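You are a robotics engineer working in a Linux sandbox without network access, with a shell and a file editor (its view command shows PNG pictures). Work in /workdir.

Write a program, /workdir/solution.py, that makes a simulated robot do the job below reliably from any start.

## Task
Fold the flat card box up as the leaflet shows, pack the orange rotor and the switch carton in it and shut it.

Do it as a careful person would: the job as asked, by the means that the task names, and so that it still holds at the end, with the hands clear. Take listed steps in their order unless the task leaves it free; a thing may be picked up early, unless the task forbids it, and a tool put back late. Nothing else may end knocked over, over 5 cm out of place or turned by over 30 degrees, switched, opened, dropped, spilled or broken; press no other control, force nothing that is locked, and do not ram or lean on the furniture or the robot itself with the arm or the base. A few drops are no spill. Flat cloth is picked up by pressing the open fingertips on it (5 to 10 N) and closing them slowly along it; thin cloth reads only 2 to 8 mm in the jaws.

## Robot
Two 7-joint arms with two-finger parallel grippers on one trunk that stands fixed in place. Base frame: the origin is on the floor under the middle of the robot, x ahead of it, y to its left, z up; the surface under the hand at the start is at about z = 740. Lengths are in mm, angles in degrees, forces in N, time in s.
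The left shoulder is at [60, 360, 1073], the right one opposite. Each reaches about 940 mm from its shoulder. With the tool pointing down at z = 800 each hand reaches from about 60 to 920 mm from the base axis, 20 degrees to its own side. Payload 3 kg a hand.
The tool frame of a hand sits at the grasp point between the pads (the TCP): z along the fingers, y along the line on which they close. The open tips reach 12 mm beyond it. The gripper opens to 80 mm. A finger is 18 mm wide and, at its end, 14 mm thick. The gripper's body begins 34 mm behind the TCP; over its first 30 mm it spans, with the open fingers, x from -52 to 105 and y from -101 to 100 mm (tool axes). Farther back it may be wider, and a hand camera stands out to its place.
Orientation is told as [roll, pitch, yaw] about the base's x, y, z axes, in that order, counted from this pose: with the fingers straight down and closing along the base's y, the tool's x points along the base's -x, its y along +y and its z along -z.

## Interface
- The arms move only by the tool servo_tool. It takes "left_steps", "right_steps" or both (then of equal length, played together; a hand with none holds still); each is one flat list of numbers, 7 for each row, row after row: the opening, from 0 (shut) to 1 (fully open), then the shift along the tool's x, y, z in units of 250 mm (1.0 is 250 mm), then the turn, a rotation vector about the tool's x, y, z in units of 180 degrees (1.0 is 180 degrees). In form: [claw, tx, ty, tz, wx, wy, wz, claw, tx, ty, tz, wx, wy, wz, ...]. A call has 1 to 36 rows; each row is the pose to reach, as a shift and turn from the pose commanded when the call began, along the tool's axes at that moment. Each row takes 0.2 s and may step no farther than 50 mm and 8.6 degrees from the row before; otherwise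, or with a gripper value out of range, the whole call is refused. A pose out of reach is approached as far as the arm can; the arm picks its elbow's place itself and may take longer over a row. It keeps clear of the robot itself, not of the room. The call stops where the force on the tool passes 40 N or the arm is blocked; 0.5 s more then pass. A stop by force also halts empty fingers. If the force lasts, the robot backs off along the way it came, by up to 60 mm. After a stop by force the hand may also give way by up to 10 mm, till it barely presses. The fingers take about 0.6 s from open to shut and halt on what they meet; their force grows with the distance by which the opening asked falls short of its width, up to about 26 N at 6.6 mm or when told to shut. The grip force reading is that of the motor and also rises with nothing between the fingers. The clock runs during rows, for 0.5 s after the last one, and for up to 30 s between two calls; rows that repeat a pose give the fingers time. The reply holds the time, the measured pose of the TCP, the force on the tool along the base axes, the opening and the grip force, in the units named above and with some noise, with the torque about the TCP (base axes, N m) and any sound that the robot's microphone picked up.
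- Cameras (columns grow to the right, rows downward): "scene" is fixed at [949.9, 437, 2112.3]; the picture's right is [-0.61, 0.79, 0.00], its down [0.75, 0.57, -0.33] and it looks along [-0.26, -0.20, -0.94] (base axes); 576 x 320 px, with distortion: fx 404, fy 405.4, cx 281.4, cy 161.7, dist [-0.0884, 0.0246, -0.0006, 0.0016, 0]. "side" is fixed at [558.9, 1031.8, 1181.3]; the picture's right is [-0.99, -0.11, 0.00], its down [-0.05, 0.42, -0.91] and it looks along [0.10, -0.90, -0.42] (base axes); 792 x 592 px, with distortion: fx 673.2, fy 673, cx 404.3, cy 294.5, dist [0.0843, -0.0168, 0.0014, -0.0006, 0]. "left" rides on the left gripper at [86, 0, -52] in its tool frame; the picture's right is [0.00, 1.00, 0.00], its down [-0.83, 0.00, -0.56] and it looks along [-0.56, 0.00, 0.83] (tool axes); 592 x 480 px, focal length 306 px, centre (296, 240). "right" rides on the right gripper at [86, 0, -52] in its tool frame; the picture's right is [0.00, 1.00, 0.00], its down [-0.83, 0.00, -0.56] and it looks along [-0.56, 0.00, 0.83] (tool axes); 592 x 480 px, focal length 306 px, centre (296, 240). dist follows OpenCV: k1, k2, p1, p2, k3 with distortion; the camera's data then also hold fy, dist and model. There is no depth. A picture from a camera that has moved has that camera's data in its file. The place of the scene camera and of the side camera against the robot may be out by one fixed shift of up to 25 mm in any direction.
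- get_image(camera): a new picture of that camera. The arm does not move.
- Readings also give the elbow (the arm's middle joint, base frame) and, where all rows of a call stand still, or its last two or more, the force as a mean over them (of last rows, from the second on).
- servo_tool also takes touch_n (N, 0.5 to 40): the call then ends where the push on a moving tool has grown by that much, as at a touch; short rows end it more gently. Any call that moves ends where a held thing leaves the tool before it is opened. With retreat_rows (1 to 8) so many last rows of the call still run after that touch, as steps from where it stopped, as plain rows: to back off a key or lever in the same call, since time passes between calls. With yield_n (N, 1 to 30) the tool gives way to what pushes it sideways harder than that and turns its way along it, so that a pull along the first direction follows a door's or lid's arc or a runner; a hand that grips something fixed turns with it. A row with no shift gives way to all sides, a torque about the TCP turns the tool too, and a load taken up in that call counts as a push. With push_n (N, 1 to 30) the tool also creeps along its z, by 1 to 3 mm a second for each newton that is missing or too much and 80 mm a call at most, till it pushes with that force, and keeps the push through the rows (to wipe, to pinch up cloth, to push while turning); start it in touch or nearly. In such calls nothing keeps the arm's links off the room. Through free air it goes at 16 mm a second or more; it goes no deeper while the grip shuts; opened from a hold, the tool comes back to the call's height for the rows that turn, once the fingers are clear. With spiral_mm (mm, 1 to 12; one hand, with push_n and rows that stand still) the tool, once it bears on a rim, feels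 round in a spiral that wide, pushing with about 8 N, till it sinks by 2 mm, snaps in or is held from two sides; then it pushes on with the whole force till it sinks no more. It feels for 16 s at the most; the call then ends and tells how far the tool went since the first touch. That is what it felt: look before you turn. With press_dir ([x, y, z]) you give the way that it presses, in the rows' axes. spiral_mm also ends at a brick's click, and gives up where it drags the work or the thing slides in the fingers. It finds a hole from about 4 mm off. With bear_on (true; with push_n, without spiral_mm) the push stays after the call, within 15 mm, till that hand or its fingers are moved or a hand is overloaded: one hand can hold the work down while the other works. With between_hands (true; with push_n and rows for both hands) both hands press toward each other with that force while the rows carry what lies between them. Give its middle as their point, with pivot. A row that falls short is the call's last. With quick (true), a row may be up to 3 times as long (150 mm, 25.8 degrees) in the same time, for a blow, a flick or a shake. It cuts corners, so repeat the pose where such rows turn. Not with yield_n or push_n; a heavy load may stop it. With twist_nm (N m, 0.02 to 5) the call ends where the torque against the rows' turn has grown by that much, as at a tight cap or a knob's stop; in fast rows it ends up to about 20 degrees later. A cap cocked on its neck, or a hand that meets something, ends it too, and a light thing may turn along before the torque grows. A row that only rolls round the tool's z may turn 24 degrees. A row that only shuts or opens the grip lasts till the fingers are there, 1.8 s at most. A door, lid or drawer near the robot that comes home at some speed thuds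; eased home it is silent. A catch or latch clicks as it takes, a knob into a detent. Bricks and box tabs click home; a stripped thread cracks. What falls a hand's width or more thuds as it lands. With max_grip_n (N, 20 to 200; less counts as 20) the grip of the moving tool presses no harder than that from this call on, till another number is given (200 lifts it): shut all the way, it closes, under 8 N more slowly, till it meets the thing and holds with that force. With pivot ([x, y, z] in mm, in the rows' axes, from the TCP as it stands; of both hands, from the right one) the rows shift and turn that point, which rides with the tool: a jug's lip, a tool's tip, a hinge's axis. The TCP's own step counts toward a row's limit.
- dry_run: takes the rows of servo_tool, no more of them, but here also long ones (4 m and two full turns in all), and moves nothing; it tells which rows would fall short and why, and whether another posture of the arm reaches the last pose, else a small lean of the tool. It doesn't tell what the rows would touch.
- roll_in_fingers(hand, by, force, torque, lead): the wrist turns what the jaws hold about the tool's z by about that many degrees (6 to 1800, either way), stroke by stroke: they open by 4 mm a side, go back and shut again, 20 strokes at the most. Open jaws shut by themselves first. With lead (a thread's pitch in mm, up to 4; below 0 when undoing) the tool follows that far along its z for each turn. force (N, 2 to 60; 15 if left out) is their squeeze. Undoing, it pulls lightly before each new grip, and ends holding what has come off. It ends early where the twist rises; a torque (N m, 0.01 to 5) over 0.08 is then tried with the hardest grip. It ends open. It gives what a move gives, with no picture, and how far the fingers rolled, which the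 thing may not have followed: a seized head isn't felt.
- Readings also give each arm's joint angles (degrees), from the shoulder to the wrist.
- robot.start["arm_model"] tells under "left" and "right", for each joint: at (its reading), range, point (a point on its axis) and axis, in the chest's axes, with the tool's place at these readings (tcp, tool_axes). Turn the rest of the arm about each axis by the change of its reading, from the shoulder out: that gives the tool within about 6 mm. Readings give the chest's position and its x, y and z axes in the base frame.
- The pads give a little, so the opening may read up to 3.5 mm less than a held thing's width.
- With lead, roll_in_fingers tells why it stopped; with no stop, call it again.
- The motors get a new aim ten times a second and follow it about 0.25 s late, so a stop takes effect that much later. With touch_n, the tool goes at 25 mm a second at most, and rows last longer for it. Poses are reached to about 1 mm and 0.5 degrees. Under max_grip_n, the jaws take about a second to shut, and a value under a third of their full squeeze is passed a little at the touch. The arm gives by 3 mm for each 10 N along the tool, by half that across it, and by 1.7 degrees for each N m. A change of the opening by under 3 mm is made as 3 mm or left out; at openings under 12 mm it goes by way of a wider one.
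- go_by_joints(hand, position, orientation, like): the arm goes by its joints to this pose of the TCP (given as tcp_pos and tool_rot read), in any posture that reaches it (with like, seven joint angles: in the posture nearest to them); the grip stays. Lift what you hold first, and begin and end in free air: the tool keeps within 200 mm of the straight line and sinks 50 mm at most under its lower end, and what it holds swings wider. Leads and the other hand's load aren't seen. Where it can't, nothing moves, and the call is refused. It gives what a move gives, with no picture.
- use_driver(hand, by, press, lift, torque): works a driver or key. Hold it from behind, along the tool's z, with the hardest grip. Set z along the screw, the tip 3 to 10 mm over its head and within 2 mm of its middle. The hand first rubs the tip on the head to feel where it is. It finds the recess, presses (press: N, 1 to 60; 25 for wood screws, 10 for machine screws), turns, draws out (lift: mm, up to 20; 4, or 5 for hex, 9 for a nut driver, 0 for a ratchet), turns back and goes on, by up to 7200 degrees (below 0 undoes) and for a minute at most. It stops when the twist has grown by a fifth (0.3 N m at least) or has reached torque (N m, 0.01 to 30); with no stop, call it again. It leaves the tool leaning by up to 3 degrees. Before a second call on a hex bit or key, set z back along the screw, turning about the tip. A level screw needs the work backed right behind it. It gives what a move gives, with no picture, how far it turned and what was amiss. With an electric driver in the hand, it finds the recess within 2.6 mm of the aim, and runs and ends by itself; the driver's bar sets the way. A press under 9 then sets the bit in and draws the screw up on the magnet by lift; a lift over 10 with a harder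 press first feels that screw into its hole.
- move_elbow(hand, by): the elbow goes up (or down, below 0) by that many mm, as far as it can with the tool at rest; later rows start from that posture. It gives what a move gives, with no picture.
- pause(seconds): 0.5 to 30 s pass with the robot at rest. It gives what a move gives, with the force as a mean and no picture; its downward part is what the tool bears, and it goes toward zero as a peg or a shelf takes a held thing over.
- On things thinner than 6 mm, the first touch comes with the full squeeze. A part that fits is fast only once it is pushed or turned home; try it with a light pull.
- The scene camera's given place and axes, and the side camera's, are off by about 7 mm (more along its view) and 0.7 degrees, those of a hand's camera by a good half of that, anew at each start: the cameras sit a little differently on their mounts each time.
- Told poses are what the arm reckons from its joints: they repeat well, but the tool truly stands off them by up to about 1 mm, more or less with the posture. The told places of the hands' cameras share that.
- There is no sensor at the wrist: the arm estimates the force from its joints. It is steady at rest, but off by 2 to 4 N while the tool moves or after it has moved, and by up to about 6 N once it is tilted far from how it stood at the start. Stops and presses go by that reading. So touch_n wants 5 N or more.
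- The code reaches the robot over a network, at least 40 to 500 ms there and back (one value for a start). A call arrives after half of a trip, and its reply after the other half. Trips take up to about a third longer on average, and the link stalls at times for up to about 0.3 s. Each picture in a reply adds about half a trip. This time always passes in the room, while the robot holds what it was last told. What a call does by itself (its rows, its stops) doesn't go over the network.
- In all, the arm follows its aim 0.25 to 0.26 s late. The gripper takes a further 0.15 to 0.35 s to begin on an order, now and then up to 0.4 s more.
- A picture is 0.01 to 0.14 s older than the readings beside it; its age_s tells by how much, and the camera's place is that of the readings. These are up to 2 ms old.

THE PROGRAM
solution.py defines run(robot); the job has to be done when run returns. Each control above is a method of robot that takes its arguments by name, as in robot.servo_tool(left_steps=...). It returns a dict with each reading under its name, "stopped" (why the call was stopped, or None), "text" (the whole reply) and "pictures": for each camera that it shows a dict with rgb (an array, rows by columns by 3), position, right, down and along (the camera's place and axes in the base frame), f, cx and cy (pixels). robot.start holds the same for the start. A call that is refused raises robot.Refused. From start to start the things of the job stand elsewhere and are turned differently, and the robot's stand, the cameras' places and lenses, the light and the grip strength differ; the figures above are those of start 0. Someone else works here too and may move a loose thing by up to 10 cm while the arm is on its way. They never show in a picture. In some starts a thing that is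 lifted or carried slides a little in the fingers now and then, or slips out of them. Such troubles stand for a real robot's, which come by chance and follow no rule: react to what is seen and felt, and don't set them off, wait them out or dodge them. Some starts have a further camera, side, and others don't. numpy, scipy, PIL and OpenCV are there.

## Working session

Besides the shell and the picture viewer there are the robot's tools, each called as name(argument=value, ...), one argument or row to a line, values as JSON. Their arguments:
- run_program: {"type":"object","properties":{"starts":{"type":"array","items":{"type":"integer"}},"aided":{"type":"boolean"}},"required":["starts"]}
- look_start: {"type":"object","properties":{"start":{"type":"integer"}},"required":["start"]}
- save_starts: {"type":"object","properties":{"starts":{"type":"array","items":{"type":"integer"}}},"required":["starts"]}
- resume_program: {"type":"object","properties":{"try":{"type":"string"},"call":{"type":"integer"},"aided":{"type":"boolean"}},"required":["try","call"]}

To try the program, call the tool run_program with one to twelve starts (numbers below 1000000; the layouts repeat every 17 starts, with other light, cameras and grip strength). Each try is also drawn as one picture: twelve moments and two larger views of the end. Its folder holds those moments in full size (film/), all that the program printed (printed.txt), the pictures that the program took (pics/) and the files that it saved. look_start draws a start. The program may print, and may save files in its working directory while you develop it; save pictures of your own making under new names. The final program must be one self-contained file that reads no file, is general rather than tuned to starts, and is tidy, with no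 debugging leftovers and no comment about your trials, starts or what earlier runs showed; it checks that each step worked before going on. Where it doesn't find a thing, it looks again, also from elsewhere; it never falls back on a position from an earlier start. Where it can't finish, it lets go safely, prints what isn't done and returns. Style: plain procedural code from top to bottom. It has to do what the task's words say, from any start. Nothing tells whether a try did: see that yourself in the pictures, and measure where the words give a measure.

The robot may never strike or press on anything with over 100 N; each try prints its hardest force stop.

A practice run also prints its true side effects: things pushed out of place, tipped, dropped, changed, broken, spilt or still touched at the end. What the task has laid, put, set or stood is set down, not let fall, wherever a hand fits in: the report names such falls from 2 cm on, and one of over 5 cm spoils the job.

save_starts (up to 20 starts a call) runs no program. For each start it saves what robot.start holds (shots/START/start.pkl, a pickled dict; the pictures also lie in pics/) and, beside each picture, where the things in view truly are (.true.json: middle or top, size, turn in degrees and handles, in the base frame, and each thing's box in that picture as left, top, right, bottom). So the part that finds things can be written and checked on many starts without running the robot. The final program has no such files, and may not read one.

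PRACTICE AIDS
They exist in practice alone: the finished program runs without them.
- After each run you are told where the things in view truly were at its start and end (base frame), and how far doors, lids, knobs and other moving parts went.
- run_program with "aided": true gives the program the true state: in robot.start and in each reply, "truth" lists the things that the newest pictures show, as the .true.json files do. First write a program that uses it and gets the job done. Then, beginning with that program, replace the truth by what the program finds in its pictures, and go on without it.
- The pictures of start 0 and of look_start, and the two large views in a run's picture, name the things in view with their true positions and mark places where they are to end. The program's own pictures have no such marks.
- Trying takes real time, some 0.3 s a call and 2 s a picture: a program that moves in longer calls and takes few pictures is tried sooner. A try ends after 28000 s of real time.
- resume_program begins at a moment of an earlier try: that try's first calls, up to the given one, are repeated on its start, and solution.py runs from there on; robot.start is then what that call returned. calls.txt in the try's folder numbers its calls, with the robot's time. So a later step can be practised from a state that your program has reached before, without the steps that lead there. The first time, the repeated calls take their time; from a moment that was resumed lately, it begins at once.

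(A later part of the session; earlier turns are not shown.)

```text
truly, parts that move: flat card box back wall turns from 90 (shut) to 0 (open) degrees: -0 at the start, -0.1 to 90.5 on the way, 87.6 at the end; flat card box left back ear turns from 90 (shut) to 0 (open) degrees: 0 at the start, -2.1 to 168.6 on the way, 89.5 at the end; flat card box left side turns from 90 (shut) to 0 (open) degrees: 0 at the start, -1.3 to 136 on the way, 89.2 at the end; flat card box lid turns from 90 (shut) to 0 (open) degrees: -0 at the start, -0 to 92 on the way, 92 at the end; flat card box left lid wing turns from 90 (shut) to 0 (open) degrees: 0 at the start, -0.6 to 167.9 on the way, 89.1 at the end; flat card box right back ear turns from 90 (shut) to 0 (open) degrees: 0 at the start, -0.8 to 172 on the way, 89.4 at the end; flat card box right side turns from 90 (shut) to 0 (open) degrees: 0 at the start, 0 to 134.9 on the way, 89.2 at the end; flat card box right lid wing turns from 90 (shut) to 0 (open) degrees: 0 at the start, 0 to 168.4 on the way, 89.4 at the end
The box is folded, packed and shut.

start 118: the program ran to its end; ended at 789 s after 466 calls; force stops 0; side effects: none; picture: runs/131_start118/film.png
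truly, at the start (base frame, mm): flat card box middle [535.0, 155.0, 741.0], turned 7.0 degrees; orange rotor middle [711.0, -176.0, 749.0], turned 26.0 degrees; flat card box inside top [535.0, 157.0, 743.0], turned 7.0 degrees; switch carton middle [505.0, -109.0, 749.0], turned -24.0 degrees; flat card box right back ear middle [638.0, 281.0, 741.0], turned to 0.0 degrees (shut 90.0, open 0.0); flat card box right lid wing middle [614.0, 391.0, 741.0], turned to 0.0 degrees (shut 90.0, open 0.0); flat card box back wall middle [521.0, 267.0, 741.0], turned to -0.0 degrees (shut 90.0, open 0.0); flat card box lid middle [508.0, 374.0, 741.0], turned to 0.0 degrees (shut 90.0, open 0.0); flat card box inner wall middle [557.0, -16.0, 741.0], turned to -0.0 degrees (shut 90.0, open 0.0); flat card box wall top middle [553.0, 13.0, 741.0], turned to -0.0 degrees (shut 90.0, open 0.0); flat card box right side middle [652.0, 170.0, 741.0], turned to 0.0 degrees (shut 90.0, open 0.0); flat card box lid flap middle [495.0, 477.0, 741.0], turned to 0.0 degrees (shut 90.0, open 0.0); flat card box front wall middle [549.0, 42.0, 741.0], turned to -0.0 degrees (shut 90.0, open 0.0); flat card box left lid wing middle [400.0, 364.0, 741.0], turned to 0.0 degrees (shut 90.0, open 0.0); flat card box right front ear middle [666.0, 58.0, 741.0], turned to -0.0 degrees (shut 90.0, open 0.0); flat card box left back ear middle [404.0, 252.0, 741.0], turned to 0.0 degrees (shut 90.0, open 0.0)
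truly, at the end (base frame, mm): flat card box middle [496.0, 160.0, 741.0], turned 1.0 degrees; orange rotor middle [534.0, 186.0, 752.0], turned 133.0 degrees; flat card box inside top [496.0, 162.0, 743.0], turned 1.0 degrees; switch carton middle [457.0, 131.0, 752.0], turned 91.0 degrees; flat card box wall top middle [497.0, 76.0, 795.0], turned to 89.3 degrees (shut 90.0, open 0.0); flat card box lid flap middle [497.0, 85.0, 774.0], turned to 87.8 degrees (shut 90.0, open 0.0); flat card box front wall middle [497.0, 73.0, 768.0], turned to 89.5 degrees (shut 90.0, open 0.0); flat card box inner wall middle [497.0, 80.0, 768.0], turned to 90.0 degrees (shut 90.0, open 0.0); flat card box right front ear middle [560.0, 77.0, 768.0], turned to 89.6 degrees (shut 90.0, open 0.0); flat card box left front ear middle [435.0, 76.0, 768.0], turned to 89.6 degrees (shut 90.0, open 0.0); flat card box lid middle [496.0, 167.0, 795.0], turned to 91.8 degrees (shut 90.0, open 0.0); flat card box right lid wing middle [584.0, 165.0, 775.0], turned to 89.4 degrees (shut 90.0, open 0.0); flat card box left lid wing middle [409.0, 162.0, 775.0], turned to 88.5 degrees (shut 90.0, open 0.0); flat card box right side middle [588.0, 161.0, 768.0], turned to 89.2 degrees (shut 90.0, open 0.0); flat card box left side middle [405.0, 159.0, 768.0], turned to 89.2 degrees (shut 90.0, open 0.0); flat card box back wall middle [495.0, 248.0, 768.0], turned to 87.6 degrees (shut 90.0, open 0.0)
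truly, parts that move: flat card box right back ear turns from 90 (shut) to 0 (open) degrees: 0 at the start, -0.3 to 168.1 on the way, 89.4 at the end; flat card box right lid wing turns from 90 (shut) to 0 (open) degrees: 0 at the start, 0 to 169.1 on the way, 89.4 at the end; flat card box back wall turns from 90 (shut) to 0 (open) degrees: -0 at the start, -0.1 to 90.5 on the way, 87.6 at the end; flat card box lid turns from 90 (shut) to 0 (open) degrees: 0 at the start, -1.4 to 91.8 on the way, 91.8 at the end; flat card box inner wall turns from 90 (shut) to 0 (open) degrees: -0 at the start, -0 to 108.8 on the way, 90 at the end; flat card box wall top turns from 90 (shut) to 0 (open) degrees: -0 at the start, -0.2 to 98.4 on the way, 89.3 at the end; flat card box right side turns from 90 (shut) to 0 (open) degrees: 0 at the start, 0 to 134.4 on the way, 89.2 at the end; flat card box lid flap turns from 90 (shut) to 0 (open) degrees: 0 at the start, 0 to 112.1 on the way, 87.8 at the end
The box is folded, packed and shut.

start 119: the program ran to its end; ended at 915 s after 503 calls; force stops 0; side effects: none; picture: runs/131_start119/film.png
truly, at the start (base frame, mm): flat card box middle [639.0, 216.0, 741.0], turned 23.0 degrees; orange rotor middle [727.0, -183.0, 749.0], turned 5.0 degrees; flat card box inside top [639.0, 217.0, 743.0], turned 23.0 degrees; switch carton middle [779.0, -59.0, 749.0], turned 52.0 degrees; flat card box back wall middle [595.0, 320.0, 741.0], turned to -0.0 degrees (shut 90.0, open 0.0); flat card box right back ear middle [704.0, 365.0, 741.0], turned to 0.0 degrees (shut 90.0, open 0.0); flat card box lid middle [553.0, 420.0, 741.0], turned to -0.0 degrees (shut 90.0, open 0.0); flat card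 box left back ear middle [487.0, 273.0, 741.0], turned to 0.0 degrees (shut 90.0, open 0.0); flat card box right lid wing middle [651.0, 465.0, 741.0], turned to 0.0 degrees (shut 90.0, open 0.0); flat card box right side middle [748.0, 262.0, 741.0], turned to -0.0 degrees (shut 90.0, open 0.0); flat card box left lid wing middle [453.0, 381.0, 741.0], turned to 0.0 degrees (shut 90.0, open 0.0); flat card box left side middle [530.0, 170.0, 741.0], turned to 0.0 degrees (shut 90.0, open 0.0); flat card box lid flap middle [513.0, 515.0, 741.0], turned to 0.0 degrees (shut 90.0, open 0.0); flat card box front wall middle [683.0, 111.0, 741.0], turned to -0.0 degrees (shut 90.0, open 0.0); flat card box right front ear middle [792.0, 158.0, 741.0], turned to -0.0 degrees (shut 90.0, open 0.0); flat card box wall top middle [695.0, 84.0, 741.0], turned to -0.0 degrees (shut 90.0, open 0.0)
truly, at the end (base frame, mm): flat card box middle [594.0, 84.0, 741.0], turned -1.0 degrees; orange rotor middle [632.0, 114.0, 752.0], turned 43.0 degrees; flat card box inside top [594.0, 86.0, 743.0], turned -1.0 degrees; switch carton middle [554.0, 59.0, 752.0], turned 88.0 degrees; flat card box wall top middle [592.0, 1.0, 795.0], turned to 88.9 degrees (shut 90.0, open 0.0); flat card box lid flap middle [592.0, 9.0, 774.0], turned to 87.8 degrees (shut 90.0, open 0.0); flat card box front wall middle [592.0, -3.0, 768.0], turned to 89.5 degrees (shut 90.0, open 0.0); flat card box inner wall middle [592.0, 4.0, 769.0], turned to 90.4 degrees (shut 90.0, open 0.0); flat card box right front ear middle [655.0, -1.0, 768.0], turned to 89.6 degrees (shut 90.0, open 0.0); flat card box left front ear middle [530.0, 2.0, 768.0], turned to 89.6 degrees (shut 90.0, open 0.0); flat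 card box lid middle [594.0, 91.0, 795.0], turned to 91.8 degrees (shut 90.0, open 0.0); flat card box right lid wing middle [681.0, 86.0, 775.0], turned to 89.8 degrees (shut 90.0, open 0.0); flat card box left lid wing middle [507.0, 90.0, 775.0], turned to 87.9 degrees (shut 90.0, open 0.0); flat card box right side middle [686.0, 82.0, 768.0], turned to 89.2 degrees (shut 90.0, open 0.0); flat card box left side middle [502.0, 86.0, 768.0], turned to 89.2 degrees (shut 90.0, open 0.0); flat card box back wall middle [596.0, 172.0, 768.0], turned to 87.6 degrees (shut 90.0, open 0.0)
truly, parts that move: flat card box back wall turns from 90 (shut) to 0 (open) degrees: -0 at the start, -0.1 to 90.5 on the way, 87.6 at the end; flat card box right back ear turns from 90 (shut) to 0 (open) degrees: 0 at the start, -0.2 to 167.8 on the way, 89.5 at the end; flat card box lid turns from 90 (shut) to 0 (open) degrees: -0 at the start, -1.5 to 91.8 on the way, 91.8 at the end; flat card box left back ear turns from 90 (shut) to 0 (open) degrees: 0 at the start, -2.8 to 168.2 on the way, 89.5 at the end; flat card box right lid wing turns from 90 (shut) to 0 (open) degrees: 0 at the start, 0 to 169.2 on the way, 89.8 at the end; flat card box right side turns from 90 (shut) to 0 (open) degrees: -0 at the start, -0 to 134.4 on the way, 89.2 at the end; flat card box left lid wing turns from 90 (shut) to 0 (open) degrees: 0 at the start, 0 to 163.3 on the way, 87.9 at the end; flat card box left side turns from 90 (shut) to 0 (open) degrees: 0 at the start, -1.8 to 136.5 on the way, 89.2 at the end
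packing the rotor: the rotor is not in the fingers
The box is folded, packed and shut.

start 120: the program ran to its end; ended at 858 s after 443 calls; force stops 0; side effects: none; picture: runs/131_start120/film.png
truly, at the start (base frame, mm): flat card box middle [599.0, 75.0, 741.0], turned 0.0 degrees; orange rotor middle [602.0, -228.0, 749.0], turned -91.0 degrees; flat card box inside top [599.0, 77.0, 743.0], turned 0.0 degrees; switch carton middle [424.0, -190.0, 749.0], turned -151.0 degrees; flat card box back wall middle [600.0, 189.0, 741.0], turned to -0.0 degrees (shut 90.0, open 0.0); flat card box left back ear middle [482.0, 189.0, 741.0], turned to 0.0 degrees (shut 90.0, open 0.0); flat card box left lid wing middle [493.0, 301.0, 741.0], turned to 0.0 degrees (shut 90.0, open 0.0); flat card box lid middle [600.0, 297.0, 741.0], turned to 0.0 degrees (shut 90.0, open 0.0); flat card box left side middle [481.0, 76.0, 741.0], turned to 0.0 degrees (shut 90.0, open 0.0); flat card box right back ear middle [718.0, 187.0, 741.0], turned to 0.0 degrees (shut 90.0, open 0.0); flat card box right lid wing middle [708.0, 300.0, 741.0], turned to 0.0 degrees (shut 90.0, open 0.0); flat card box lid flap middle [601.0, 400.0, 741.0], turned to 0.0 degrees (shut 90.0, open 0.0); flat card box right side middle [717.0, 75.0, 741.0], turned to 0.0 degrees (shut 90.0, open 0.0); flat card box front wall middle [599.0, -38.0, 741.0], turned to -0.0 degrees (shut 90.0, open 0.0); flat card box left front ear middle [481.0, -36.0, 741.0], turned to -0.0 degrees (shut 90.0, open 0.0); flat card box inner wall middle [598.0, -97.0, 741.0], turned to -0.0 degrees (shut 90.0, open 0.0)
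truly, at the end (base frame, mm): flat card box middle [463.0, 176.0, 741.0], turned 1.0 degrees; orange rotor middle [503.0, 202.0, 752.0], turned -49.0 degrees; flat card box inside top [463.0, 178.0, 743.0], turned 1.0 degrees; switch carton middle [424.0, 150.0, 752.0], turned -89.0 degrees; flat card box wall top middle [464.0, 92.0, 795.0], turned to 89.3 degrees (shut 90.0, open 0.0); flat card box lid flap middle [464.0, 101.0, 773.0], turned to 87.5 degrees (shut 90.0, open 0.0); flat card box front wall middle [464.0, 89.0, 768.0], turned to 89.5 degrees (shut 90.0, open 0.0); flat card box inner wall middle [464.0, 96.0, 768.0], turned to 89.9 degrees (shut 90.0, open 0.0); flat card box right front ear middle [527.0, 93.0, 768.0], turned to 89.6 degrees (shut 90.0, open 0.0); flat card box left front ear middle [402.0, 92.0, 768.0], turned to 89.6 degrees (shut 90.0, open 0.0); flat card box lid middle [463.0, 183.0, 795.0], turned to 92.2 degrees (shut 90.0, open 0.0); flat card box right lid wing middle [550.0, 181.0, 774.0], turned to 89.4 degrees (shut 90.0, open 0.0); flat card box left lid wing middle [376.0, 178.0, 774.0], turned to 88.5 degrees (shut 90.0, open 0.0); flat card box right side middle [555.0, 177.0, 768.0], turned to 89.3 degrees (shut 90.0, open 0.0); flat card box left side middle [371.0, 175.0, 768.0], turned to 89.3 degrees (shut 90.0, open 0.0); flat card box back wall middle [462.0, 264.0, 768.0], turned to 87.6 degrees (shut 90.0, open 0.0)
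truly, parts that move: flat card box back wall turns from 90 (shut) to 0 (open) degrees: -0 at the start, -0.2 to 90.5 on the way, 87.6 at the end; flat card box left back ear turns from 90 (shut) to 0 (open) degrees: 0 at the start, -1.8 to 168 on the way, 89.5 at the end; flat card box left lid wing turns from 90 (shut) to 0 (open) degrees: 0 at the start, 0 to 165.5 on the way, 88.5 at the end; flat card box lid turns from 90 (shut) to 0 (open) degrees: 0 at the start, -0.1 to 92.2 on the way, 92.2 at the end; flat card box left side turns from 90 (shut) to 0 (open) degrees: 0 at the start, -0.1 to 135.8 on the way, 89.3 at the end; flat card box right back ear turns from 90 (shut) to 0 (open) degrees: 0 at the start, -0.6 to 169.3 on the way, 89.5 at the end; flat card box right lid wing turns from 90 (shut) to 0 (open) degrees: 0 at the start, 0 to 168.1 on the way, 89.4 at the end; flat card box lid flap turns from 90 (shut) to 0 (open) degrees: 0 at the start, 0 to 112.5 on the way, 87.5 at the end
The box is folded, packed and shut.

start 121: the program ran to its end; ended at 875 s after 472 calls; force stops 0; side effects: none; picture: runs/131_start121/film.png
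truly, at the start (base frame, mm): flat card box middle [634.0, 163.0, 741.0], turned -19.0 degrees; orange rotor middle [766.0, -55.0, 749.0], turned -87.0 degrees; flat card box inside top [635.0, 164.0, 743.0], turned -19.0 degrees; switch carton middle [793.0, -183.0, 749.0], turned 155.0 degrees; flat card box left side middle [523.0, 202.0, 741.0], turned to 0.0 degrees (shut 90.0, open 0.0); flat card box left back ear middle [561.0, 308.0, 741.0], turned to 0.0 degrees (shut 90.0, open 0.0); flat card box back wall middle [672.0, 269.0, 741.0], turned to -0.0 degrees (shut 90.0, open 0.0); flat card box left front ear middle [486.0, 96.0, 741.0], turned to -0.0 degrees (shut 90.0, open 0.0); flat card box front wall middle [597.0, 56.0, 741.0], turned to -0.0 degrees (shut 90.0, open 0.0); flat card box wall top middle [587.0, 28.0, 741.0], turned to -0.0 degrees (shut 90.0, open 0.0); flat card box right side middle [746.0, 123.0, 741.0], turned to 0.0 degrees (shut 90.0, open 0.0); flat card box inner wall middle [577.0, 0.0, 741.0], turned to -0.0 degrees (shut 90.0, open 0.0); flat card box right back ear middle [783.0, 229.0, 741.0], turned to 0.0 degrees (shut 90.0, open 0.0); flat card box left lid wing middle [608.0, 410.0, 741.0], turned to 0.0 degrees (shut 90.0, open 0.0); flat card box lid middle [708.0, 371.0, 741.0], turned to 0.0 degrees (shut 90.0, open 0.0); flat card box right front ear middle [708.0, 17.0, 741.0], turned to -0.0 degrees (shut 90.0, open 0.0)
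truly, at the end (base frame, mm): flat card box middle [541.0, 130.0, 741.0], turned -1.0 degrees; orange rotor middle [578.0, 157.0, 752.0], turned -46.0 degrees; flat card box inside top [541.0, 131.0, 743.0], turned -1.0 degrees; switch carton middle [500.0, 104.0, 752.0], turned -92.0 degrees; flat card box wall top middle [539.0, 46.0, 795.0], turned to 89.1 degrees (shut 90.0, open 0.0); flat card box lid flap middle [539.0, 54.0, 772.0], turned to 87.1 degrees (shut 90.0, open 0.0); flat card box front wall middle [539.0, 43.0, 768.0], turned to 89.5 degrees (shut 90.0, open 0.0); flat card box inner wall middle [539.0, 50.0, 769.0], turned to 90.1 degrees (shut 90.0, open 0.0); flat card box left front ear middle [477.0, 48.0, 768.0], turned to 89.6 degrees (shut 90.0, open 0.0); flat card box right front ear middle [601.0, 45.0, 768.0], turned to 89.6 degrees (shut 90.0, open 0.0); flat card box lid middle [541.0, 137.0, 794.0], turned to 92.7 degrees (shut 90.0, open 0.0); flat card box left lid wing middle [454.0, 135.0, 773.0], turned to 89.0 degrees (shut 90.0, open 0.0); flat card box right lid wing middle [628.0, 132.0, 773.0], turned to 89.7 degrees (shut 90.0, open 0.0); flat card box left side middle [449.0, 132.0, 768.0], turned to 89.3 degrees (shut 90.0, open 0.0); flat card box right side middle [633.0, 128.0, 768.0], turned to 89.3 degrees (shut 90.0, open 0.0); flat card box back wall middle [543.0, 217.0, 768.0], turned to 87.6 degrees (shut 90.0, open 0.0)
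truly, parts that move: flat card box left side turns from 90 (shut) to 0 (open) degrees: 0 at the start, -1.1 to 135.8 on the way, 89.3 at the end; flat card box left back ear turns from 90 (shut) to 0 (open) degrees: 0 at the start, -1.8 to 168.1 on the way, 89.5 at the end; flat card box back wall turns from 90 (shut) to 0 (open) degrees: -0 at the start, -0.1 to 90.5 on the way, 87.6 at the end; flat card box left front ear turns from 90 (shut) to 0 (open) degrees: -0 at the start, -1.8 to 161.7 on the way, 89.6 at the end; flat card box front wall turns from 90 (shut) to 0 (open) degrees: -0 at the start, -0 to 90.5 on the way, 89.5 at the end; flat card box wall top turns from 90 (shut) to 0 (open) degrees: -0 at the start, -0.2 to 97.9 on the way, 89.1 at the end; flat card box right side turns from 90 (shut) to 0 (open) degrees: 0 at the start, 0 to 134.7 on the way, 89.3 at the end; flat card box inner wall turns from 90 (shut) to 0 (open) degrees: -0 at the start, -0 to 104.7 on the way, 90.1 at the end
The box is folded, packed and shut.

start 122: the program ran to its end; ended at 963 s after 509 calls; force stops 0; side effects: none; picture: runs/131_start122/film.png
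truly, at the start (base frame, mm): flat card box middle [665.0, 265.0, 741.0], turned -4.0 degrees; orange rotor middle [864.0, -49.0, 749.0], turned -44.0 degrees; flat card box inside top [665.0, 267.0, 743.0], turned -4.0 degrees; switch carton middle [631.0, -104.0, 749.0], turned 140.0 degrees; flat card box left back ear middle [556.0, 387.0, 741.0], turned to 0.0 degrees (shut 90.0, open 0.0); flat card box back wall middle [673.0, 378.0, 741.0], turned to -0.0 degrees (shut 90.0, open 0.0); flat card box left side middle [547.0, 274.0, 741.0], turned to 0.0 degrees (shut 90.0, open 0.0); flat card box left lid wing middle [574.0, 498.0, 741.0], turned to 0.0 degrees (shut 90.0, open 0.0); flat card box lid middle [682.0, 486.0, 741.0], turned to 0.0 degrees (shut 90.0, open 0.0); flat card box right back ear middle [791.0, 369.0, 741.0], turned to 0.0 degrees (shut 90.0, open 0.0); flat card box left front ear middle [538.0, 162.0, 741.0], turned to -0.0 degrees (shut 90.0, open 0.0); flat card box right side middle [782.0, 256.0, 741.0], turned to 0.0 degrees (shut 90.0, open 0.0); flat card box front wall middle [656.0, 152.0, 741.0], turned to -0.0 degrees (shut 90.0, open 0.0); flat card box right lid wing middle [789.0, 481.0, 741.0], turned to 0.0 degrees (shut 90.0, open 0.0); flat card box wall top middle [654.0, 123.0, 741.0], turned to -0.0 degrees (shut 90.0, open 0.0); flat card box lid flap middle [689.0, 589.0, 741.0], turned to 0.0 degrees (shut 90.0, open 0.0)
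truly, at the end (base frame, mm): flat card box middle [598.0, 88.0, 741.0], turned 1.0 degrees; orange rotor middle [628.0, 116.0, 752.0], turned 44.0 degrees; flat card box inside top [598.0, 90.0, 743.0], turned 1.0 degrees; switch carton middle [560.0, 59.0, 752.0], turned -89.0 degrees; flat card box wall top middle [600.0, 5.0, 795.0], turned to 87.8 degrees (shut 90.0, open 0.0); flat card box lid flap middle [600.0, 13.0, 773.0], turned to 87.8 degrees (shut 90.0, open 0.0); flat card box front wall middle [600.0, 2.0, 768.0], turned to 89.5 degrees (shut 90.0, open 0.0); flat card box inner wall middle [600.0, 9.0, 769.0], turned to 91.4 degrees (shut 90.0, open 0.0); flat card box right front ear middle [662.0, 6.0, 768.0], turned to 89.6 degrees (shut 90.0, open 0.0); flat card box left front ear middle [537.0, 4.0, 768.0], turned to 89.6 degrees (shut 90.0, open 0.0); flat card box lid middle [598.0, 95.0, 795.0], turned to 92.0 degrees (shut 90.0, open 0.0); flat card box right lid wing middle [685.0, 93.0, 774.0], turned to 90.4 degrees (shut 90.0, open 0.0); flat card box left lid wing middle [511.0, 91.0, 774.0], turned to 90.2 degrees (shut 90.0, open 0.0); flat card box right side middle [690.0, 90.0, 768.0], turned to 89.3 degrees (shut 90.0, open 0.0); flat card box left side middle [507.0, 87.0, 768.0], turned to 89.3 degrees (shut 90.0, open 0.0); flat card box back wall middle [597.0, 176.0, 768.0], turned to 87.9 degrees (shut 90.0, open 0.0)
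truly, parts that move: flat card box left back ear turns from 90 (shut) to 0 (open) degrees: 0 at the start, -1.4 to 169.5 on the way, 89.9 at the end; flat card box back wall turns from 90 (shut) to 0 (open) degrees: -0 at the start, -0.2 to 90.5 on the way, 87.9 at the end; flat card box left side turns from 90 (shut) to 0 (open) degrees: 0 at the start, -0.5 to 135.5 on the way, 89.3 at the end; flat card box left lid wing turns from 90 (shut) to 0 (open) degrees: 0 at the start, -0.1 to 169 on the way, 90.2 at the end; flat card box lid turns from 90 (shut) to 0 (open) degrees: 0 at the start, -0.1 to 92 on the way, 92 at the end; flat card box right back ear turns from 90 (shut) to 0 (open) degrees: 0 at the start, -0.1 to 168.8 on the way, 89.9 at the end; flat card box left front ear turns from 90 (shut) to 0 (open) degrees: -0 at the start, -1.4 to 162.9 on the way, 89.6 at the end; flat card box right side turns from 90 (shut) to 0 (open) degrees: 0 at the start, 0 to 134.3 on the way, 89.3 at the end
The box is folded, packed and shut.

start 123: the program ran to its end; ended at 880 s after 467 calls; force stops 0; side effects: none; picture: runs/131_start123/film.png
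truly, at the start (base frame, mm): flat card box middle [605.0, 74.0, 741.0], turned -17.0 degrees; orange rotor middle [829.0, -150.0, 749.0], turned 31.0 degrees; flat card box inside top [606.0, 76.0, 743.0], turned -17.0 degrees; switch carton middle [594.0, -194.0, 749.0], turned -22.0 degrees; flat card box back wall middle [638.0, 182.0, 741.0], turned to -0.0 degrees (shut 90.0, open 0.0); flat card box left back ear middle [525.0, 216.0, 741.0], turned to 0.0 degrees (shut 90.0, open 0.0); flat card box left side middle [492.0, 108.0, 741.0], turned to 0.0 degrees (shut 90.0, open 0.0); flat card box lid middle [669.0, 286.0, 741.0], turned to 0.0 degrees (shut 90.0, open 0.0); flat card box left lid wing middle [567.0, 320.0, 741.0], turned to 0.0 degrees (shut 90.0, open 0.0); flat card box right back ear middle [751.0, 147.0, 741.0], turned to 0.0 degrees (shut 90.0, open 0.0); flat card box right side middle [718.0, 40.0, 741.0], turned to 0.0 degrees (shut 90.0, open 0.0); flat card box right lid wing middle [773.0, 258.0, 741.0], turned to 0.0 degrees (shut 90.0, open 0.0); flat card box front wall middle [572.0, -34.0, 741.0], turned to -0.0 degrees (shut 90.0, open 0.0); flat card box left front ear middle [460.0, 1.0, 741.0], turned to -0.0 degrees (shut 90.0, open 0.0); flat card box wall top middle [564.0, -63.0, 741.0], turned to -0.0 degrees (shut 90.0, open 0.0); flat card box lid flap middle [700.0, 385.0, 741.0], turned to 0.0 degrees (shut 90.0, open 0.0)
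truly, at the end (base frame, mm): flat card box middle [504.0, 158.0, 741.0], turned 1.0 degrees; orange rotor middle [541.0, 183.0, 752.0], turned 131.0 degrees; flat card box inside top [504.0, 159.0, 743.0], turned 1.0 degrees; switch carton middle [465.0, 128.0, 752.0], turned 90.0 degrees; flat card box wall top middle [505.0, 74.0, 795.0], turned to 89.4 degrees (shut 90.0, open 0.0); flat card box lid flap middle [505.0, 82.0, 772.0], turned to 87.4 degrees (shut 90.0, open 0.0); flat card box front wall middle [505.0, 71.0, 768.0], turned to 89.5 degrees (shut 90.0, open 0.0); flat card box inner wall middle [505.0, 78.0, 768.0], turned to 89.9 degrees (shut 90.0, open 0.0); flat card box left front ear middle [443.0, 73.0, 768.0], turned to 89.6 degrees (shut 90.0, open 0.0); flat card box right front ear middle [568.0, 75.0, 768.0], turned to 89.6 degrees (shut 90.0, open 0.0); flat card box lid middle [503.0, 165.0, 794.0], turned to 92.4 degrees (shut 90.0, open 0.0); flat card box left lid wing middle [416.0, 160.0, 774.0], turned to 89.5 degrees (shut 90.0, open 0.0); flat card box right lid wing middle [590.0, 163.0, 774.0], turned to 91.1 degrees (shut 90.0, open 0.0); flat card box left side middle [412.0, 156.0, 768.0], turned to 89.3 degrees (shut 90.0, open 0.0); flat card box right side middle [595.0, 159.0, 768.0], turned to 89.3 degrees (shut 90.0, open 0.0); flat card box back wall middle [502.0, 245.0, 768.0], turned to 87.7 degrees (shut 90.0, open 0.0)
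truly, parts that move: flat card box back wall turns from 90 (shut) to 0 (open) degrees: -0 at the start, -0.2 to 90.5 on the way, 87.7 at the end; flat card box left back ear turns from 90 (shut) to 0 (open) degrees: 0 at the start, -2.2 to 168.5 on the way, 89.6 at the end; flat card box left side turns from 90 (shut) to 0 (open) degrees: 0 at the start, -0.1 to 136.1 on the way, 89.3 at the end; flat card box lid turns from 90 (shut) to 0 (open) degrees: 0 at the start, -1 to 92.4 on the way, 92.4 at the end; flat card box left lid wing turns from 90 (shut) to 0 (open) degrees: 0 at the start, 0 to 168 on the way, 89.5 at the end; flat card box right back ear turns from 90 (shut) to 0 (open) degrees: 0 at the start, -0.9 to 171.5 on the way, 89.6 at the end; flat card box right side turns from 90 (shut) to 0 (open) degrees: 0 at the start, 0 to 134.9 on the way, 89.3 at the end; flat card box right lid wing turns from 90 (shut) to 0 (open) degrees: 0 at the start, 0 to 171.2 on the way, 91.1 at the end
The box is folded, packed and shut.

start 124: the program ran to its end; ended at 969 s after 505 calls; force stops 0; side effects: none; picture: runs/131_start124/film.png
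truly, at the start (base frame, mm): flat card box middle [746.0, 295.0, 741.0], turned 17.0 degrees; orange rotor middle [747.0, -68.0, 749.0], turned -125.0 degrees; flat card box inside top [745.0, 297.0, 743.0], turned 17.0 degrees; switch carton middle [609.0, -36.0, 749.0], turned -30.0 degrees; flat card box left back ear middle [600.0, 368.0, 741.0], turned to 0.0 degrees (shut 90.0, open 0.0); flat card box left side middle [633.0, 260.0, 741.0], turned to 0.0 degrees (shut 90.0, open 0.0); flat card box left lid wing middle [577.0, 478.0, 741.0], turned to 0.0 degrees (shut 90.0, open 0.0); flat card box left front ear middle [666.0, 153.0, 741.0], turned to -0.0 degrees (shut 90.0, open 0.0); flat card box back wall middle [713.0, 403.0, 741.0], turned to -0.0 degrees (shut 90.0, open 0.0)
truly, at the end (base frame, mm): flat card box middle [595.0, 86.0, 741.0], turned -1.0 degrees; orange rotor middle [633.0, 115.0, 752.0], turned -46.0 degrees; flat card box inside top [595.0, 88.0, 743.0], turned -1.0 degrees; switch carton middle [554.0, 62.0, 752.0], turned 88.0 degrees; flat card box wall top middle [593.0, 2.0, 795.0], turned to 88.6 degrees (shut 90.0, open 0.0); flat card box lid flap middle [593.0, 11.0, 772.0], turned to 87.3 degrees (shut 90.0, open 0.0); flat card box front wall middle [593.0, -1.0, 768.0], turned to 89.5 degrees (shut 90.0, open 0.0); flat card box inner wall middle [593.0, 6.0, 769.0], turned to 90.6 degrees (shut 90.0, open 0.0); flat card box left front ear middle [530.0, 4.0, 768.0], turned to 89.6 degrees (shut 90.0, open 0.0); flat card box right front ear middle [655.0, 1.0, 768.0], turned to 89.6 degrees (shut 90.0, open 0.0); flat card box lid middle [595.0, 93.0, 794.0], turned to 92.4 degrees (shut 90.0, open 0.0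); flat card box left lid wing middle [507.0, 92.0, 774.0], turned to 88.8 degrees (shut 90.0, open 0.0); flat card box right lid wing middle [682.0, 88.0, 774.0], turned to 89.8 degrees (shut 90.0, open 0.0); flat card box left side middle [503.0, 88.0, 768.0], turned to 89.3 degrees (shut 90.0, open 0.0); flat card box right side middle [686.0, 84.0, 768.0], turned to 89.3 degrees (shut 90.0, open 0.0); flat card box back wall middle [596.0, 174.0, 768.0], turned to 87.7 degrees (shut 90.0, open 0.0)
truly, parts that move: flat card box left back ear turns from 90 (shut) to 0 (open) degrees: 0 at the start, -1.7 to 169 on the way, 89.5 at the end; flat card box left side turns from 90 (shut) to 0 (open) degrees: 0 at the start, -0.6 to 135.7 on the way, 89.3 at the end; flat card box left lid wing turns from 90 (shut) to 0 (open) degrees: 0 at the start, -0.1 to 165.7 on the way, 88.8 at the end; flat card box left front ear turns from 90 (shut) to 0 (open) degrees: -0 at the start, -1.7 to 161.6 on the way, 89.6 at the end; flat card box back wall turns from 90 (shut) to 0 (open) degrees: -0 at the start, -0.4 to 90.5 on the way, 87.7 at the end; flat card box front wall turns from 90 (shut) to 0 (open) degrees: -0 at the start, -0 to 90.5 on the way, 89.5 at the end; flat card box wall top turns from 90 (shut) to 0 (open) degrees: -0 at the start, -0.2 to 96.1 on the way, 88.6 at the end; flat card box lid turns from 90 (shut) to 0 (open) degrees: 0 at the start, -1.5 to 92.4 on the way, 92.4 at the end
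packing the carton: stopped in row 6 (right hand): the force on the tool changed by as much as was asked; the commanded pose now lies on the row's line, as far along as the tool got
The box is folded, packed and shut.

start 125: the program ran to its end; ended at 912 s after 478 calls; force stops 0; side effects: none; picture: runs/131_start125/film.png
truly, at the start (base frame, mm): flat card box middle [696.0, 204.0, 741.0], turned 1.0 degrees; orange rotor middle [760.0, -114.0, 749.0], turned -116.0 degrees; flat card box inside top [696.0, 205.0, 743.0], turned 1.0 degrees; switch carton middle [602.0, -73.0, 749.0], turned -101.0 degrees; flat card box left back ear middle [577.0, 314.0, 741.0], turned to 0.0 degrees (shut 90.0, open 0.0); flat card box left side middle [578.0, 202.0, 741.0], turned to 0.0 degrees (shut 90.0, open 0.0); flat card box left lid wing middle [585.0, 427.0, 741.0], turned to 0.0 degrees (shut 90.0, open 0.0); flat card box back wall middle [695.0, 317.0, 741.0], turned to -0.0 degrees (shut 90.0, open 0.0); flat card box left front ear middle [580.0, 89.0, 741.0], turned to -0.0 degrees (shut 90.0, open 0.0); flat card box lid middle [693.0, 425.0, 741.0], turned to 0.0 degrees (shut 90.0, open 0.0); flat card box inner wall middle [699.0, 31.0, 741.0], turned to -0.0 degrees (shut 90.0, open 0.0); flat card box front wall middle [698.0, 90.0, 741.0], turned to -0.0 degrees (shut 90.0, open 0.0); flat card box wall top middle [699.0, 61.0, 741.0], turned to -0.0 degrees (shut 90.0, open 0.0); flat card box lid flap middle [691.0, 528.0, 741.0], turned to 0.0 degrees (shut 90.0, open 0.0); flat card box right back ear middle [813.0, 318.0, 741.0], turned to 0.0 degrees (shut 90.0, open 0.0); flat card box right side middle [815.0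, 206.0, 741.0], turned to 0.0 degrees (shut 90.0, open 0.0)
truly, at the end (base frame, mm): flat card box middle [589.0, 90.0, 741.0], turned 0.0 degrees; orange rotor middle [627.0, 117.0, 752.0], turned -45.0 degrees; flat card box inside top [589.0, 92.0, 743.0], turned 0.0 degrees; switch carton middle [549.0, 64.0, 752.0], turned -90.0 degrees; flat card box wall top middle [589.0, 6.0, 795.0], turned to 87.7 degrees (shut 90.0, open 0.0); flat card box lid flap middle [589.0, 15.0, 772.0], turned to 87.3 degrees (shut 90.0, open 0.0); flat card box front wall middle [589.0, 3.0, 768.0], turned to 89.5 degrees (shut 90.0, open 0.0); flat card box inner wall middle [589.0, 10.0, 769.0], turned to 91.5 degrees (shut 90.0, open 0.0); flat card box right front ear middle [652.0, 6.0, 768.0], turned to 89.6 degrees (shut 90.0, open 0.0); flat card box left front ear middle [527.0, 7.0, 768.0], turned to 89.6 degrees (shut 90.0, open 0.0); flat card box lid middle [589.0, 97.0, 794.0], turned to 92.4 degrees (shut 90.0, open 0.0); flat card box right lid wing middle [677.0, 93.0, 774.0], turned to 89.5 degrees (shut 90.0, open 0.0); flat card box left lid wing middle [502.0, 94.0, 774.0], turned to 89.0 degrees (shut 90.0, open 0.0); flat card box right side middle [681.0, 90.0, 768.0], turned to 89.3 degrees (shut 90.0, open 0.0); flat card box left side middle [498.0, 90.0, 768.0], turned to 89.3 degrees (shut 90.0, open 0.0); flat card box back wall middle [590.0, 178.0, 768.0], turned to 87.6 degrees (shut 90.0, open 0.0)
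truly, parts that move: flat card box left back ear turns from 90 (shut) to 0 (open) degrees: 0 at the start, -1.7 to 169.2 on the way, 89.5 at the end; flat card box left side turns from 90 (shut) to 0 (open) degrees: 0 at the start, -0.5 to 135.7 on the way, 89.3 at the end; flat card box left lid wing turns from 90 (shut) to 0 (open) degrees: 0 at the start, -0.1 to 166.9 on the way, 89 at the end; flat card box back wall turns from 90 (shut) to 0 (open) degrees: -0 at the start, -0.2 to 90.5 on the way, 87.6 at the end; flat card box left front ear turns from 90 (shut) to 0 (open) degrees: -0 at the start, -1.6 to 161.4 on the way, 89.6 at the end; flat card box lid turns from 90 (shut) to 0 (open) degrees: 0 at the start, -1 to 92.4 on the way, 92.4 at the end; flat card box inner wall turns from 90 (shut) to 0 (open) degrees: -0 at the start, -0 to 108.6 on the way, 91.5 at the end; flat card box front wall turns from 90 (shut) to 0 (open) degrees: -0 at the start, -0 to 90.6 on the way, 89.5 at the end
The box is folded, packed and shut.

start 126: the program ran to its end; ended at 776 s after 450 calls; force stops 0; side effects: none; picture: runs/131_start126/film.png
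truly, at the start (base frame, mm): flat card box middle [670.0, 100.0, 741.0], turned 1.0 degrees; orange rotor middle [851.0, -262.0, 749.0], turned 47.0 degrees; flat card box inside top [670.0, 102.0, 743.0], turned 1.0 degrees; switch carton middle [685.0, -197.0, 749.0], turned -79.0 degrees; flat card box left back ear middle [551.0, 212.0, 741.0], turned to 0.0 degrees (shut 90.0, open 0.0); flat card box left side middle [552.0, 99.0, 741.0], turned to 0.0 degrees (shut 90.0, open 0.0); flat card box back wall middle [669.0, 214.0, 741.0], turned to -0.0 degrees (shut 90.0, open 0.0); flat card box left lid wing middle [560.0, 324.0, 741.0], turned to 0.0 degrees (shut 90.0, open 0.0); flat card box lid middle [668.0, 322.0, 741.0], turned to 0.0 degrees (shut 90.0, open 0.0); flat card box left front ear middle [554.0, -13.0, 741.0], turned to -0.0 degrees (shut 90.0, open 0.0); flat card box front wall middle [672.0, -13.0, 741.0], turned to -0.0 degrees (shut 90.0, open 0.0); flat card box right back ear middle [787.0, 214.0, 741.0], turned to 0.0 degrees (shut 90.0, open 0.0); flat card box right side middle [788.0, 102.0, 741.0], turned to 0.0 degrees (shut 90.0, open 0.0); flat card box inner wall middle [672.0, -72.0, 741.0], turned to -0.0 degrees (shut 90.0, open 0.0); flat card box wall top middle [672.0, -43.0, 741.0], turned to -0.0 degrees (shut 90.0, open 0.0); flat card box right lid wing middle [775.0, 326.0, 741.0], turned to 0.0 degrees (shut 90.0, open 0.0)
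truly, at the end (base frame, mm): flat card box middle [593.0, 91.0, 741.0], turned 0.0 degrees; orange rotor middle [631.0, 117.0, 752.0], turned 134.0 degrees; flat card box inside top [593.0, 92.0, 743.0], turned 0.0 degrees; switch carton middle [553.0, 65.0, 752.0], turned -90.0 degrees; flat card box wall top middle [593.0, 7.0, 795.0], turned to 89.4 degrees (shut 90.0, open 0.0); flat card box lid flap middle [593.0, 15.0, 774.0], turned to 87.8 degrees (shut 90.0, open 0.0); flat card box front wall middle [593.0, 4.0, 768.0], turned to 89.5 degrees (shut 90.0, open 0.0); flat card box inner wall middle [593.0, 11.0, 768.0], turned to 89.8 degrees (shut 90.0, open 0.0); flat card box right front ear middle [655.0, 7.0, 768.0], turned to 89.6 degrees (shut 90.0, open 0.0); flat card box left front ear middle [530.0, 7.0, 768.0], turned to 89.6 degrees (shut 90.0, open 0.0); flat card box lid middle [593.0, 98.0, 795.0], turned to 91.9 degrees (shut 90.0, open 0.0); flat card box right lid wing middle [681.0, 94.0, 775.0], turned to 88.4 degrees (shut 90.0, open 0.0); flat card box left lid wing middle [506.0, 94.0, 775.0], turned to 88.5 degrees (shut 90.0, open 0.0); flat card box right side middle [685.0, 90.0, 768.0], turned to 89.2 degrees (shut 90.0, open 0.0); flat card box left side middle [501.0, 91.0, 768.0], turned to 89.2 degrees (shut 90.0, open 0.0); flat card box back wall middle [593.0, 178.0, 768.0], turned to 87.6 degrees (shut 90.0, open 0.0)
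truly, parts that move: flat card box left back ear turns from 90 (shut) to 0 (open) degrees: 0 at the start, -1.6 to 167.8 on the way, 89.4 at the end; flat card box left side turns from 90 (shut) to 0 (open) degrees: 0 at the start, -1.5 to 135.6 on the way, 89.2 at the end; flat card box back wall turns from 90 (shut) to 0 (open) degrees: -0 at the start, -0.3 to 90.5 on the way, 87.6 at the end; flat card box left lid wing turns from 90 (shut) to 0 (open) degrees: 0 at the start, -0.1 to 167.6 on the way, 88.5 at the end; flat card box lid turns from 90 (shut) to 0 (open) degrees: 0 at the start, 0 to 91.9 on the way, 91.9 at the end; flat card box left front ear turns from 90 (shut) to 0 (open) degrees: -0 at the start, -1.5 to 163.9 on the way, 89.6 at the end; flat card box front wall turns from 90 (shut) to 0 (open) degrees: -0 at the start, -0 to 90.5 on the way, 89.5 at the end; flat card box right back ear turns from 90 (shut) to 0 (open) degrees: 0 at the start, -0.5 to 169.3 on the way, 89.4 at the end
The box is folded, packed and shut.
```

View /workdir/runs/131_start119/film.png

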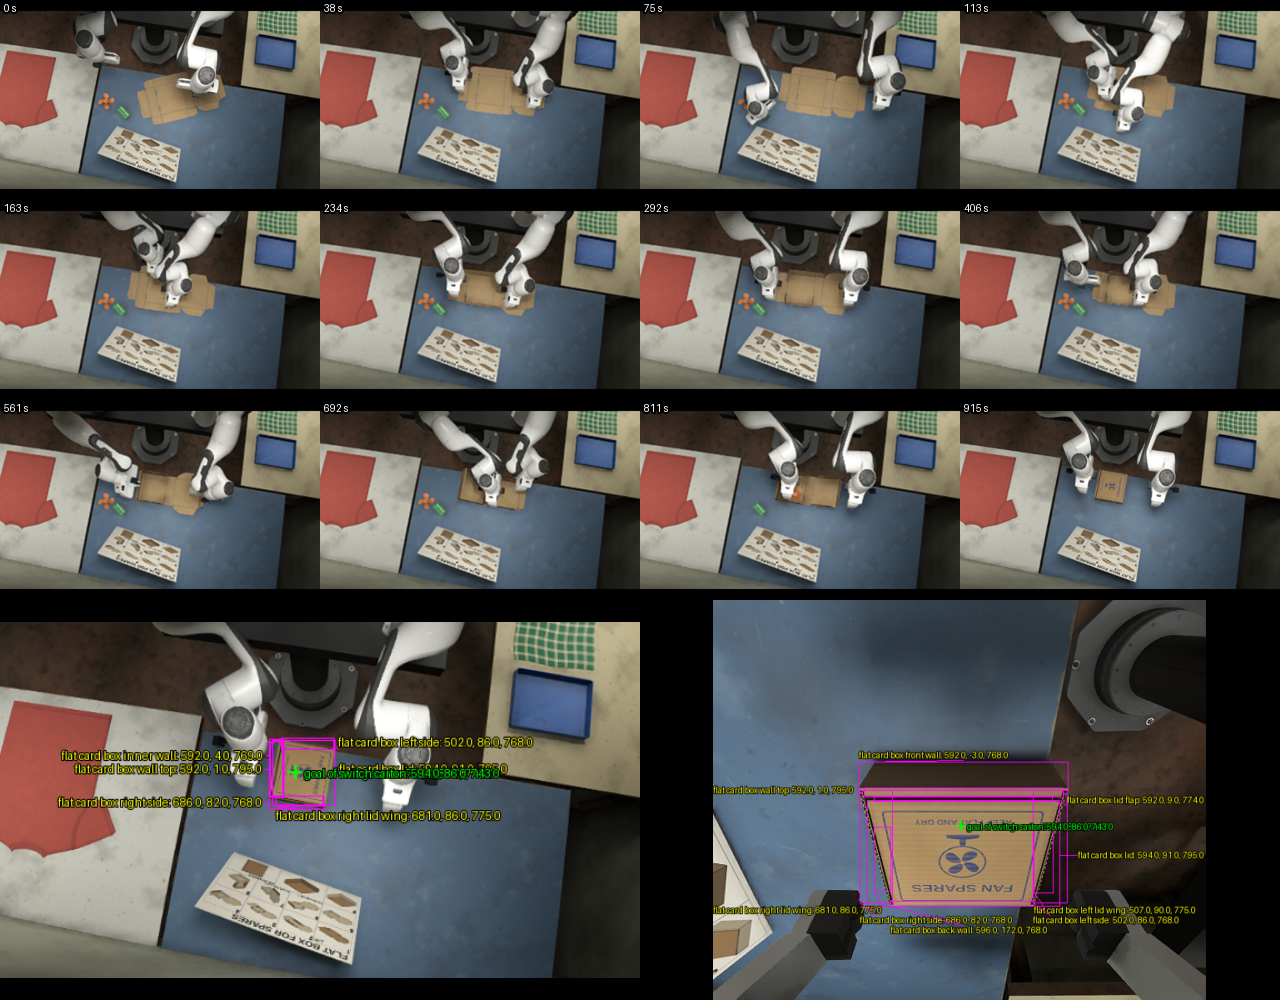

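```bash
cd /workdir; awk 'NR>=385 && NR<=470 {printf "%s:%.1f%s ", $1,$2-p,($4=="servo_tool"?"":"(img)")} {p=$2}' runs/131_start119/calls.txt; echo; ls runs/131_start119/pics/*.png | tail -22 | xargs -n1 basename | tr '\n' ' '; cmp solution.py runs/131_start119/solution.py && echo same
```

```text
385:6.9 386:2.0 387:1.5 388:1.9 389:1.3 390:2.9 391:4.0 392:1.2 393:2.0 394:0.2(img) 395:0.3(img) 396:4.7 397:1.5 398:2.9 399:1.3 400:1.7 401:1.3 402:1.3 403:1.3 404:1.1 405:1.1 406:1.1 407:1.5 408:2.0 409:4.3 410:1.9 411:1.5 412:2.1 413:1.1 414:2.9 415:3.9 416:1.9 417:1.9 418:0.2(img) 419:0.3(img) 420:2.6 421:2.3 422:0.2(img) 423:1.3 424:1.9 425:4.9 426:2.0 427:2.1 428:0.2(img) 429:1.9 430:0.9 431:2.1 432:0.2(img) 433:0.3(img) 434:3.0 435:2.1 436:0.2(img) 437:1.3 438:1.9 439:4.3 440:1.3 441:1.6 442:3.7 443:1.3 444:2.9 445:2.1 446:1.5 447:2.1 448:2.1 449:0.1(img) 450:0.4(img) 451:2.6 452:0.2(img) 453:1.5 454:2.5 455:0.2(img) 456:1.3 457:2.1 458:4.1 459:1.3 460:1.5 461:3.3 462:1.3 463:2.7 464:2.1 465:1.5 466:1.6 467:1.8 468:0.2(img) 469:0.3(img) 470:2.7 
373_left.png 374_right.png 407_left.png 408_right.png 444_left.png 445_right.png 469_left.png 470_right.png 473_right.png 480_right.png 484_left.png 485_right.png 488_right.png 501_left.png 502_right.png 504_right.png 508_right.png 521_left.png 522_right.png 524_right.png 557_left.png 558_right.png same
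```

```bash
cd /workdir && cmp solution.py dev/final_131.py && echo same && python3 -m py_compile solution.py && echo compiles && wc -l solution.py && grep -nE "open\(|pickle|truth|imread|imwrite|np\.load|np\.save" solution.py | head; ls runs | tail -13
```

```text
same
compiles
1529 solution.py
130_start91
131_start115
131_start116
131_start117
131_start118
131_start119
131_start120
131_start121
131_start122
131_start123
131_start124
131_start125
131_start126
```

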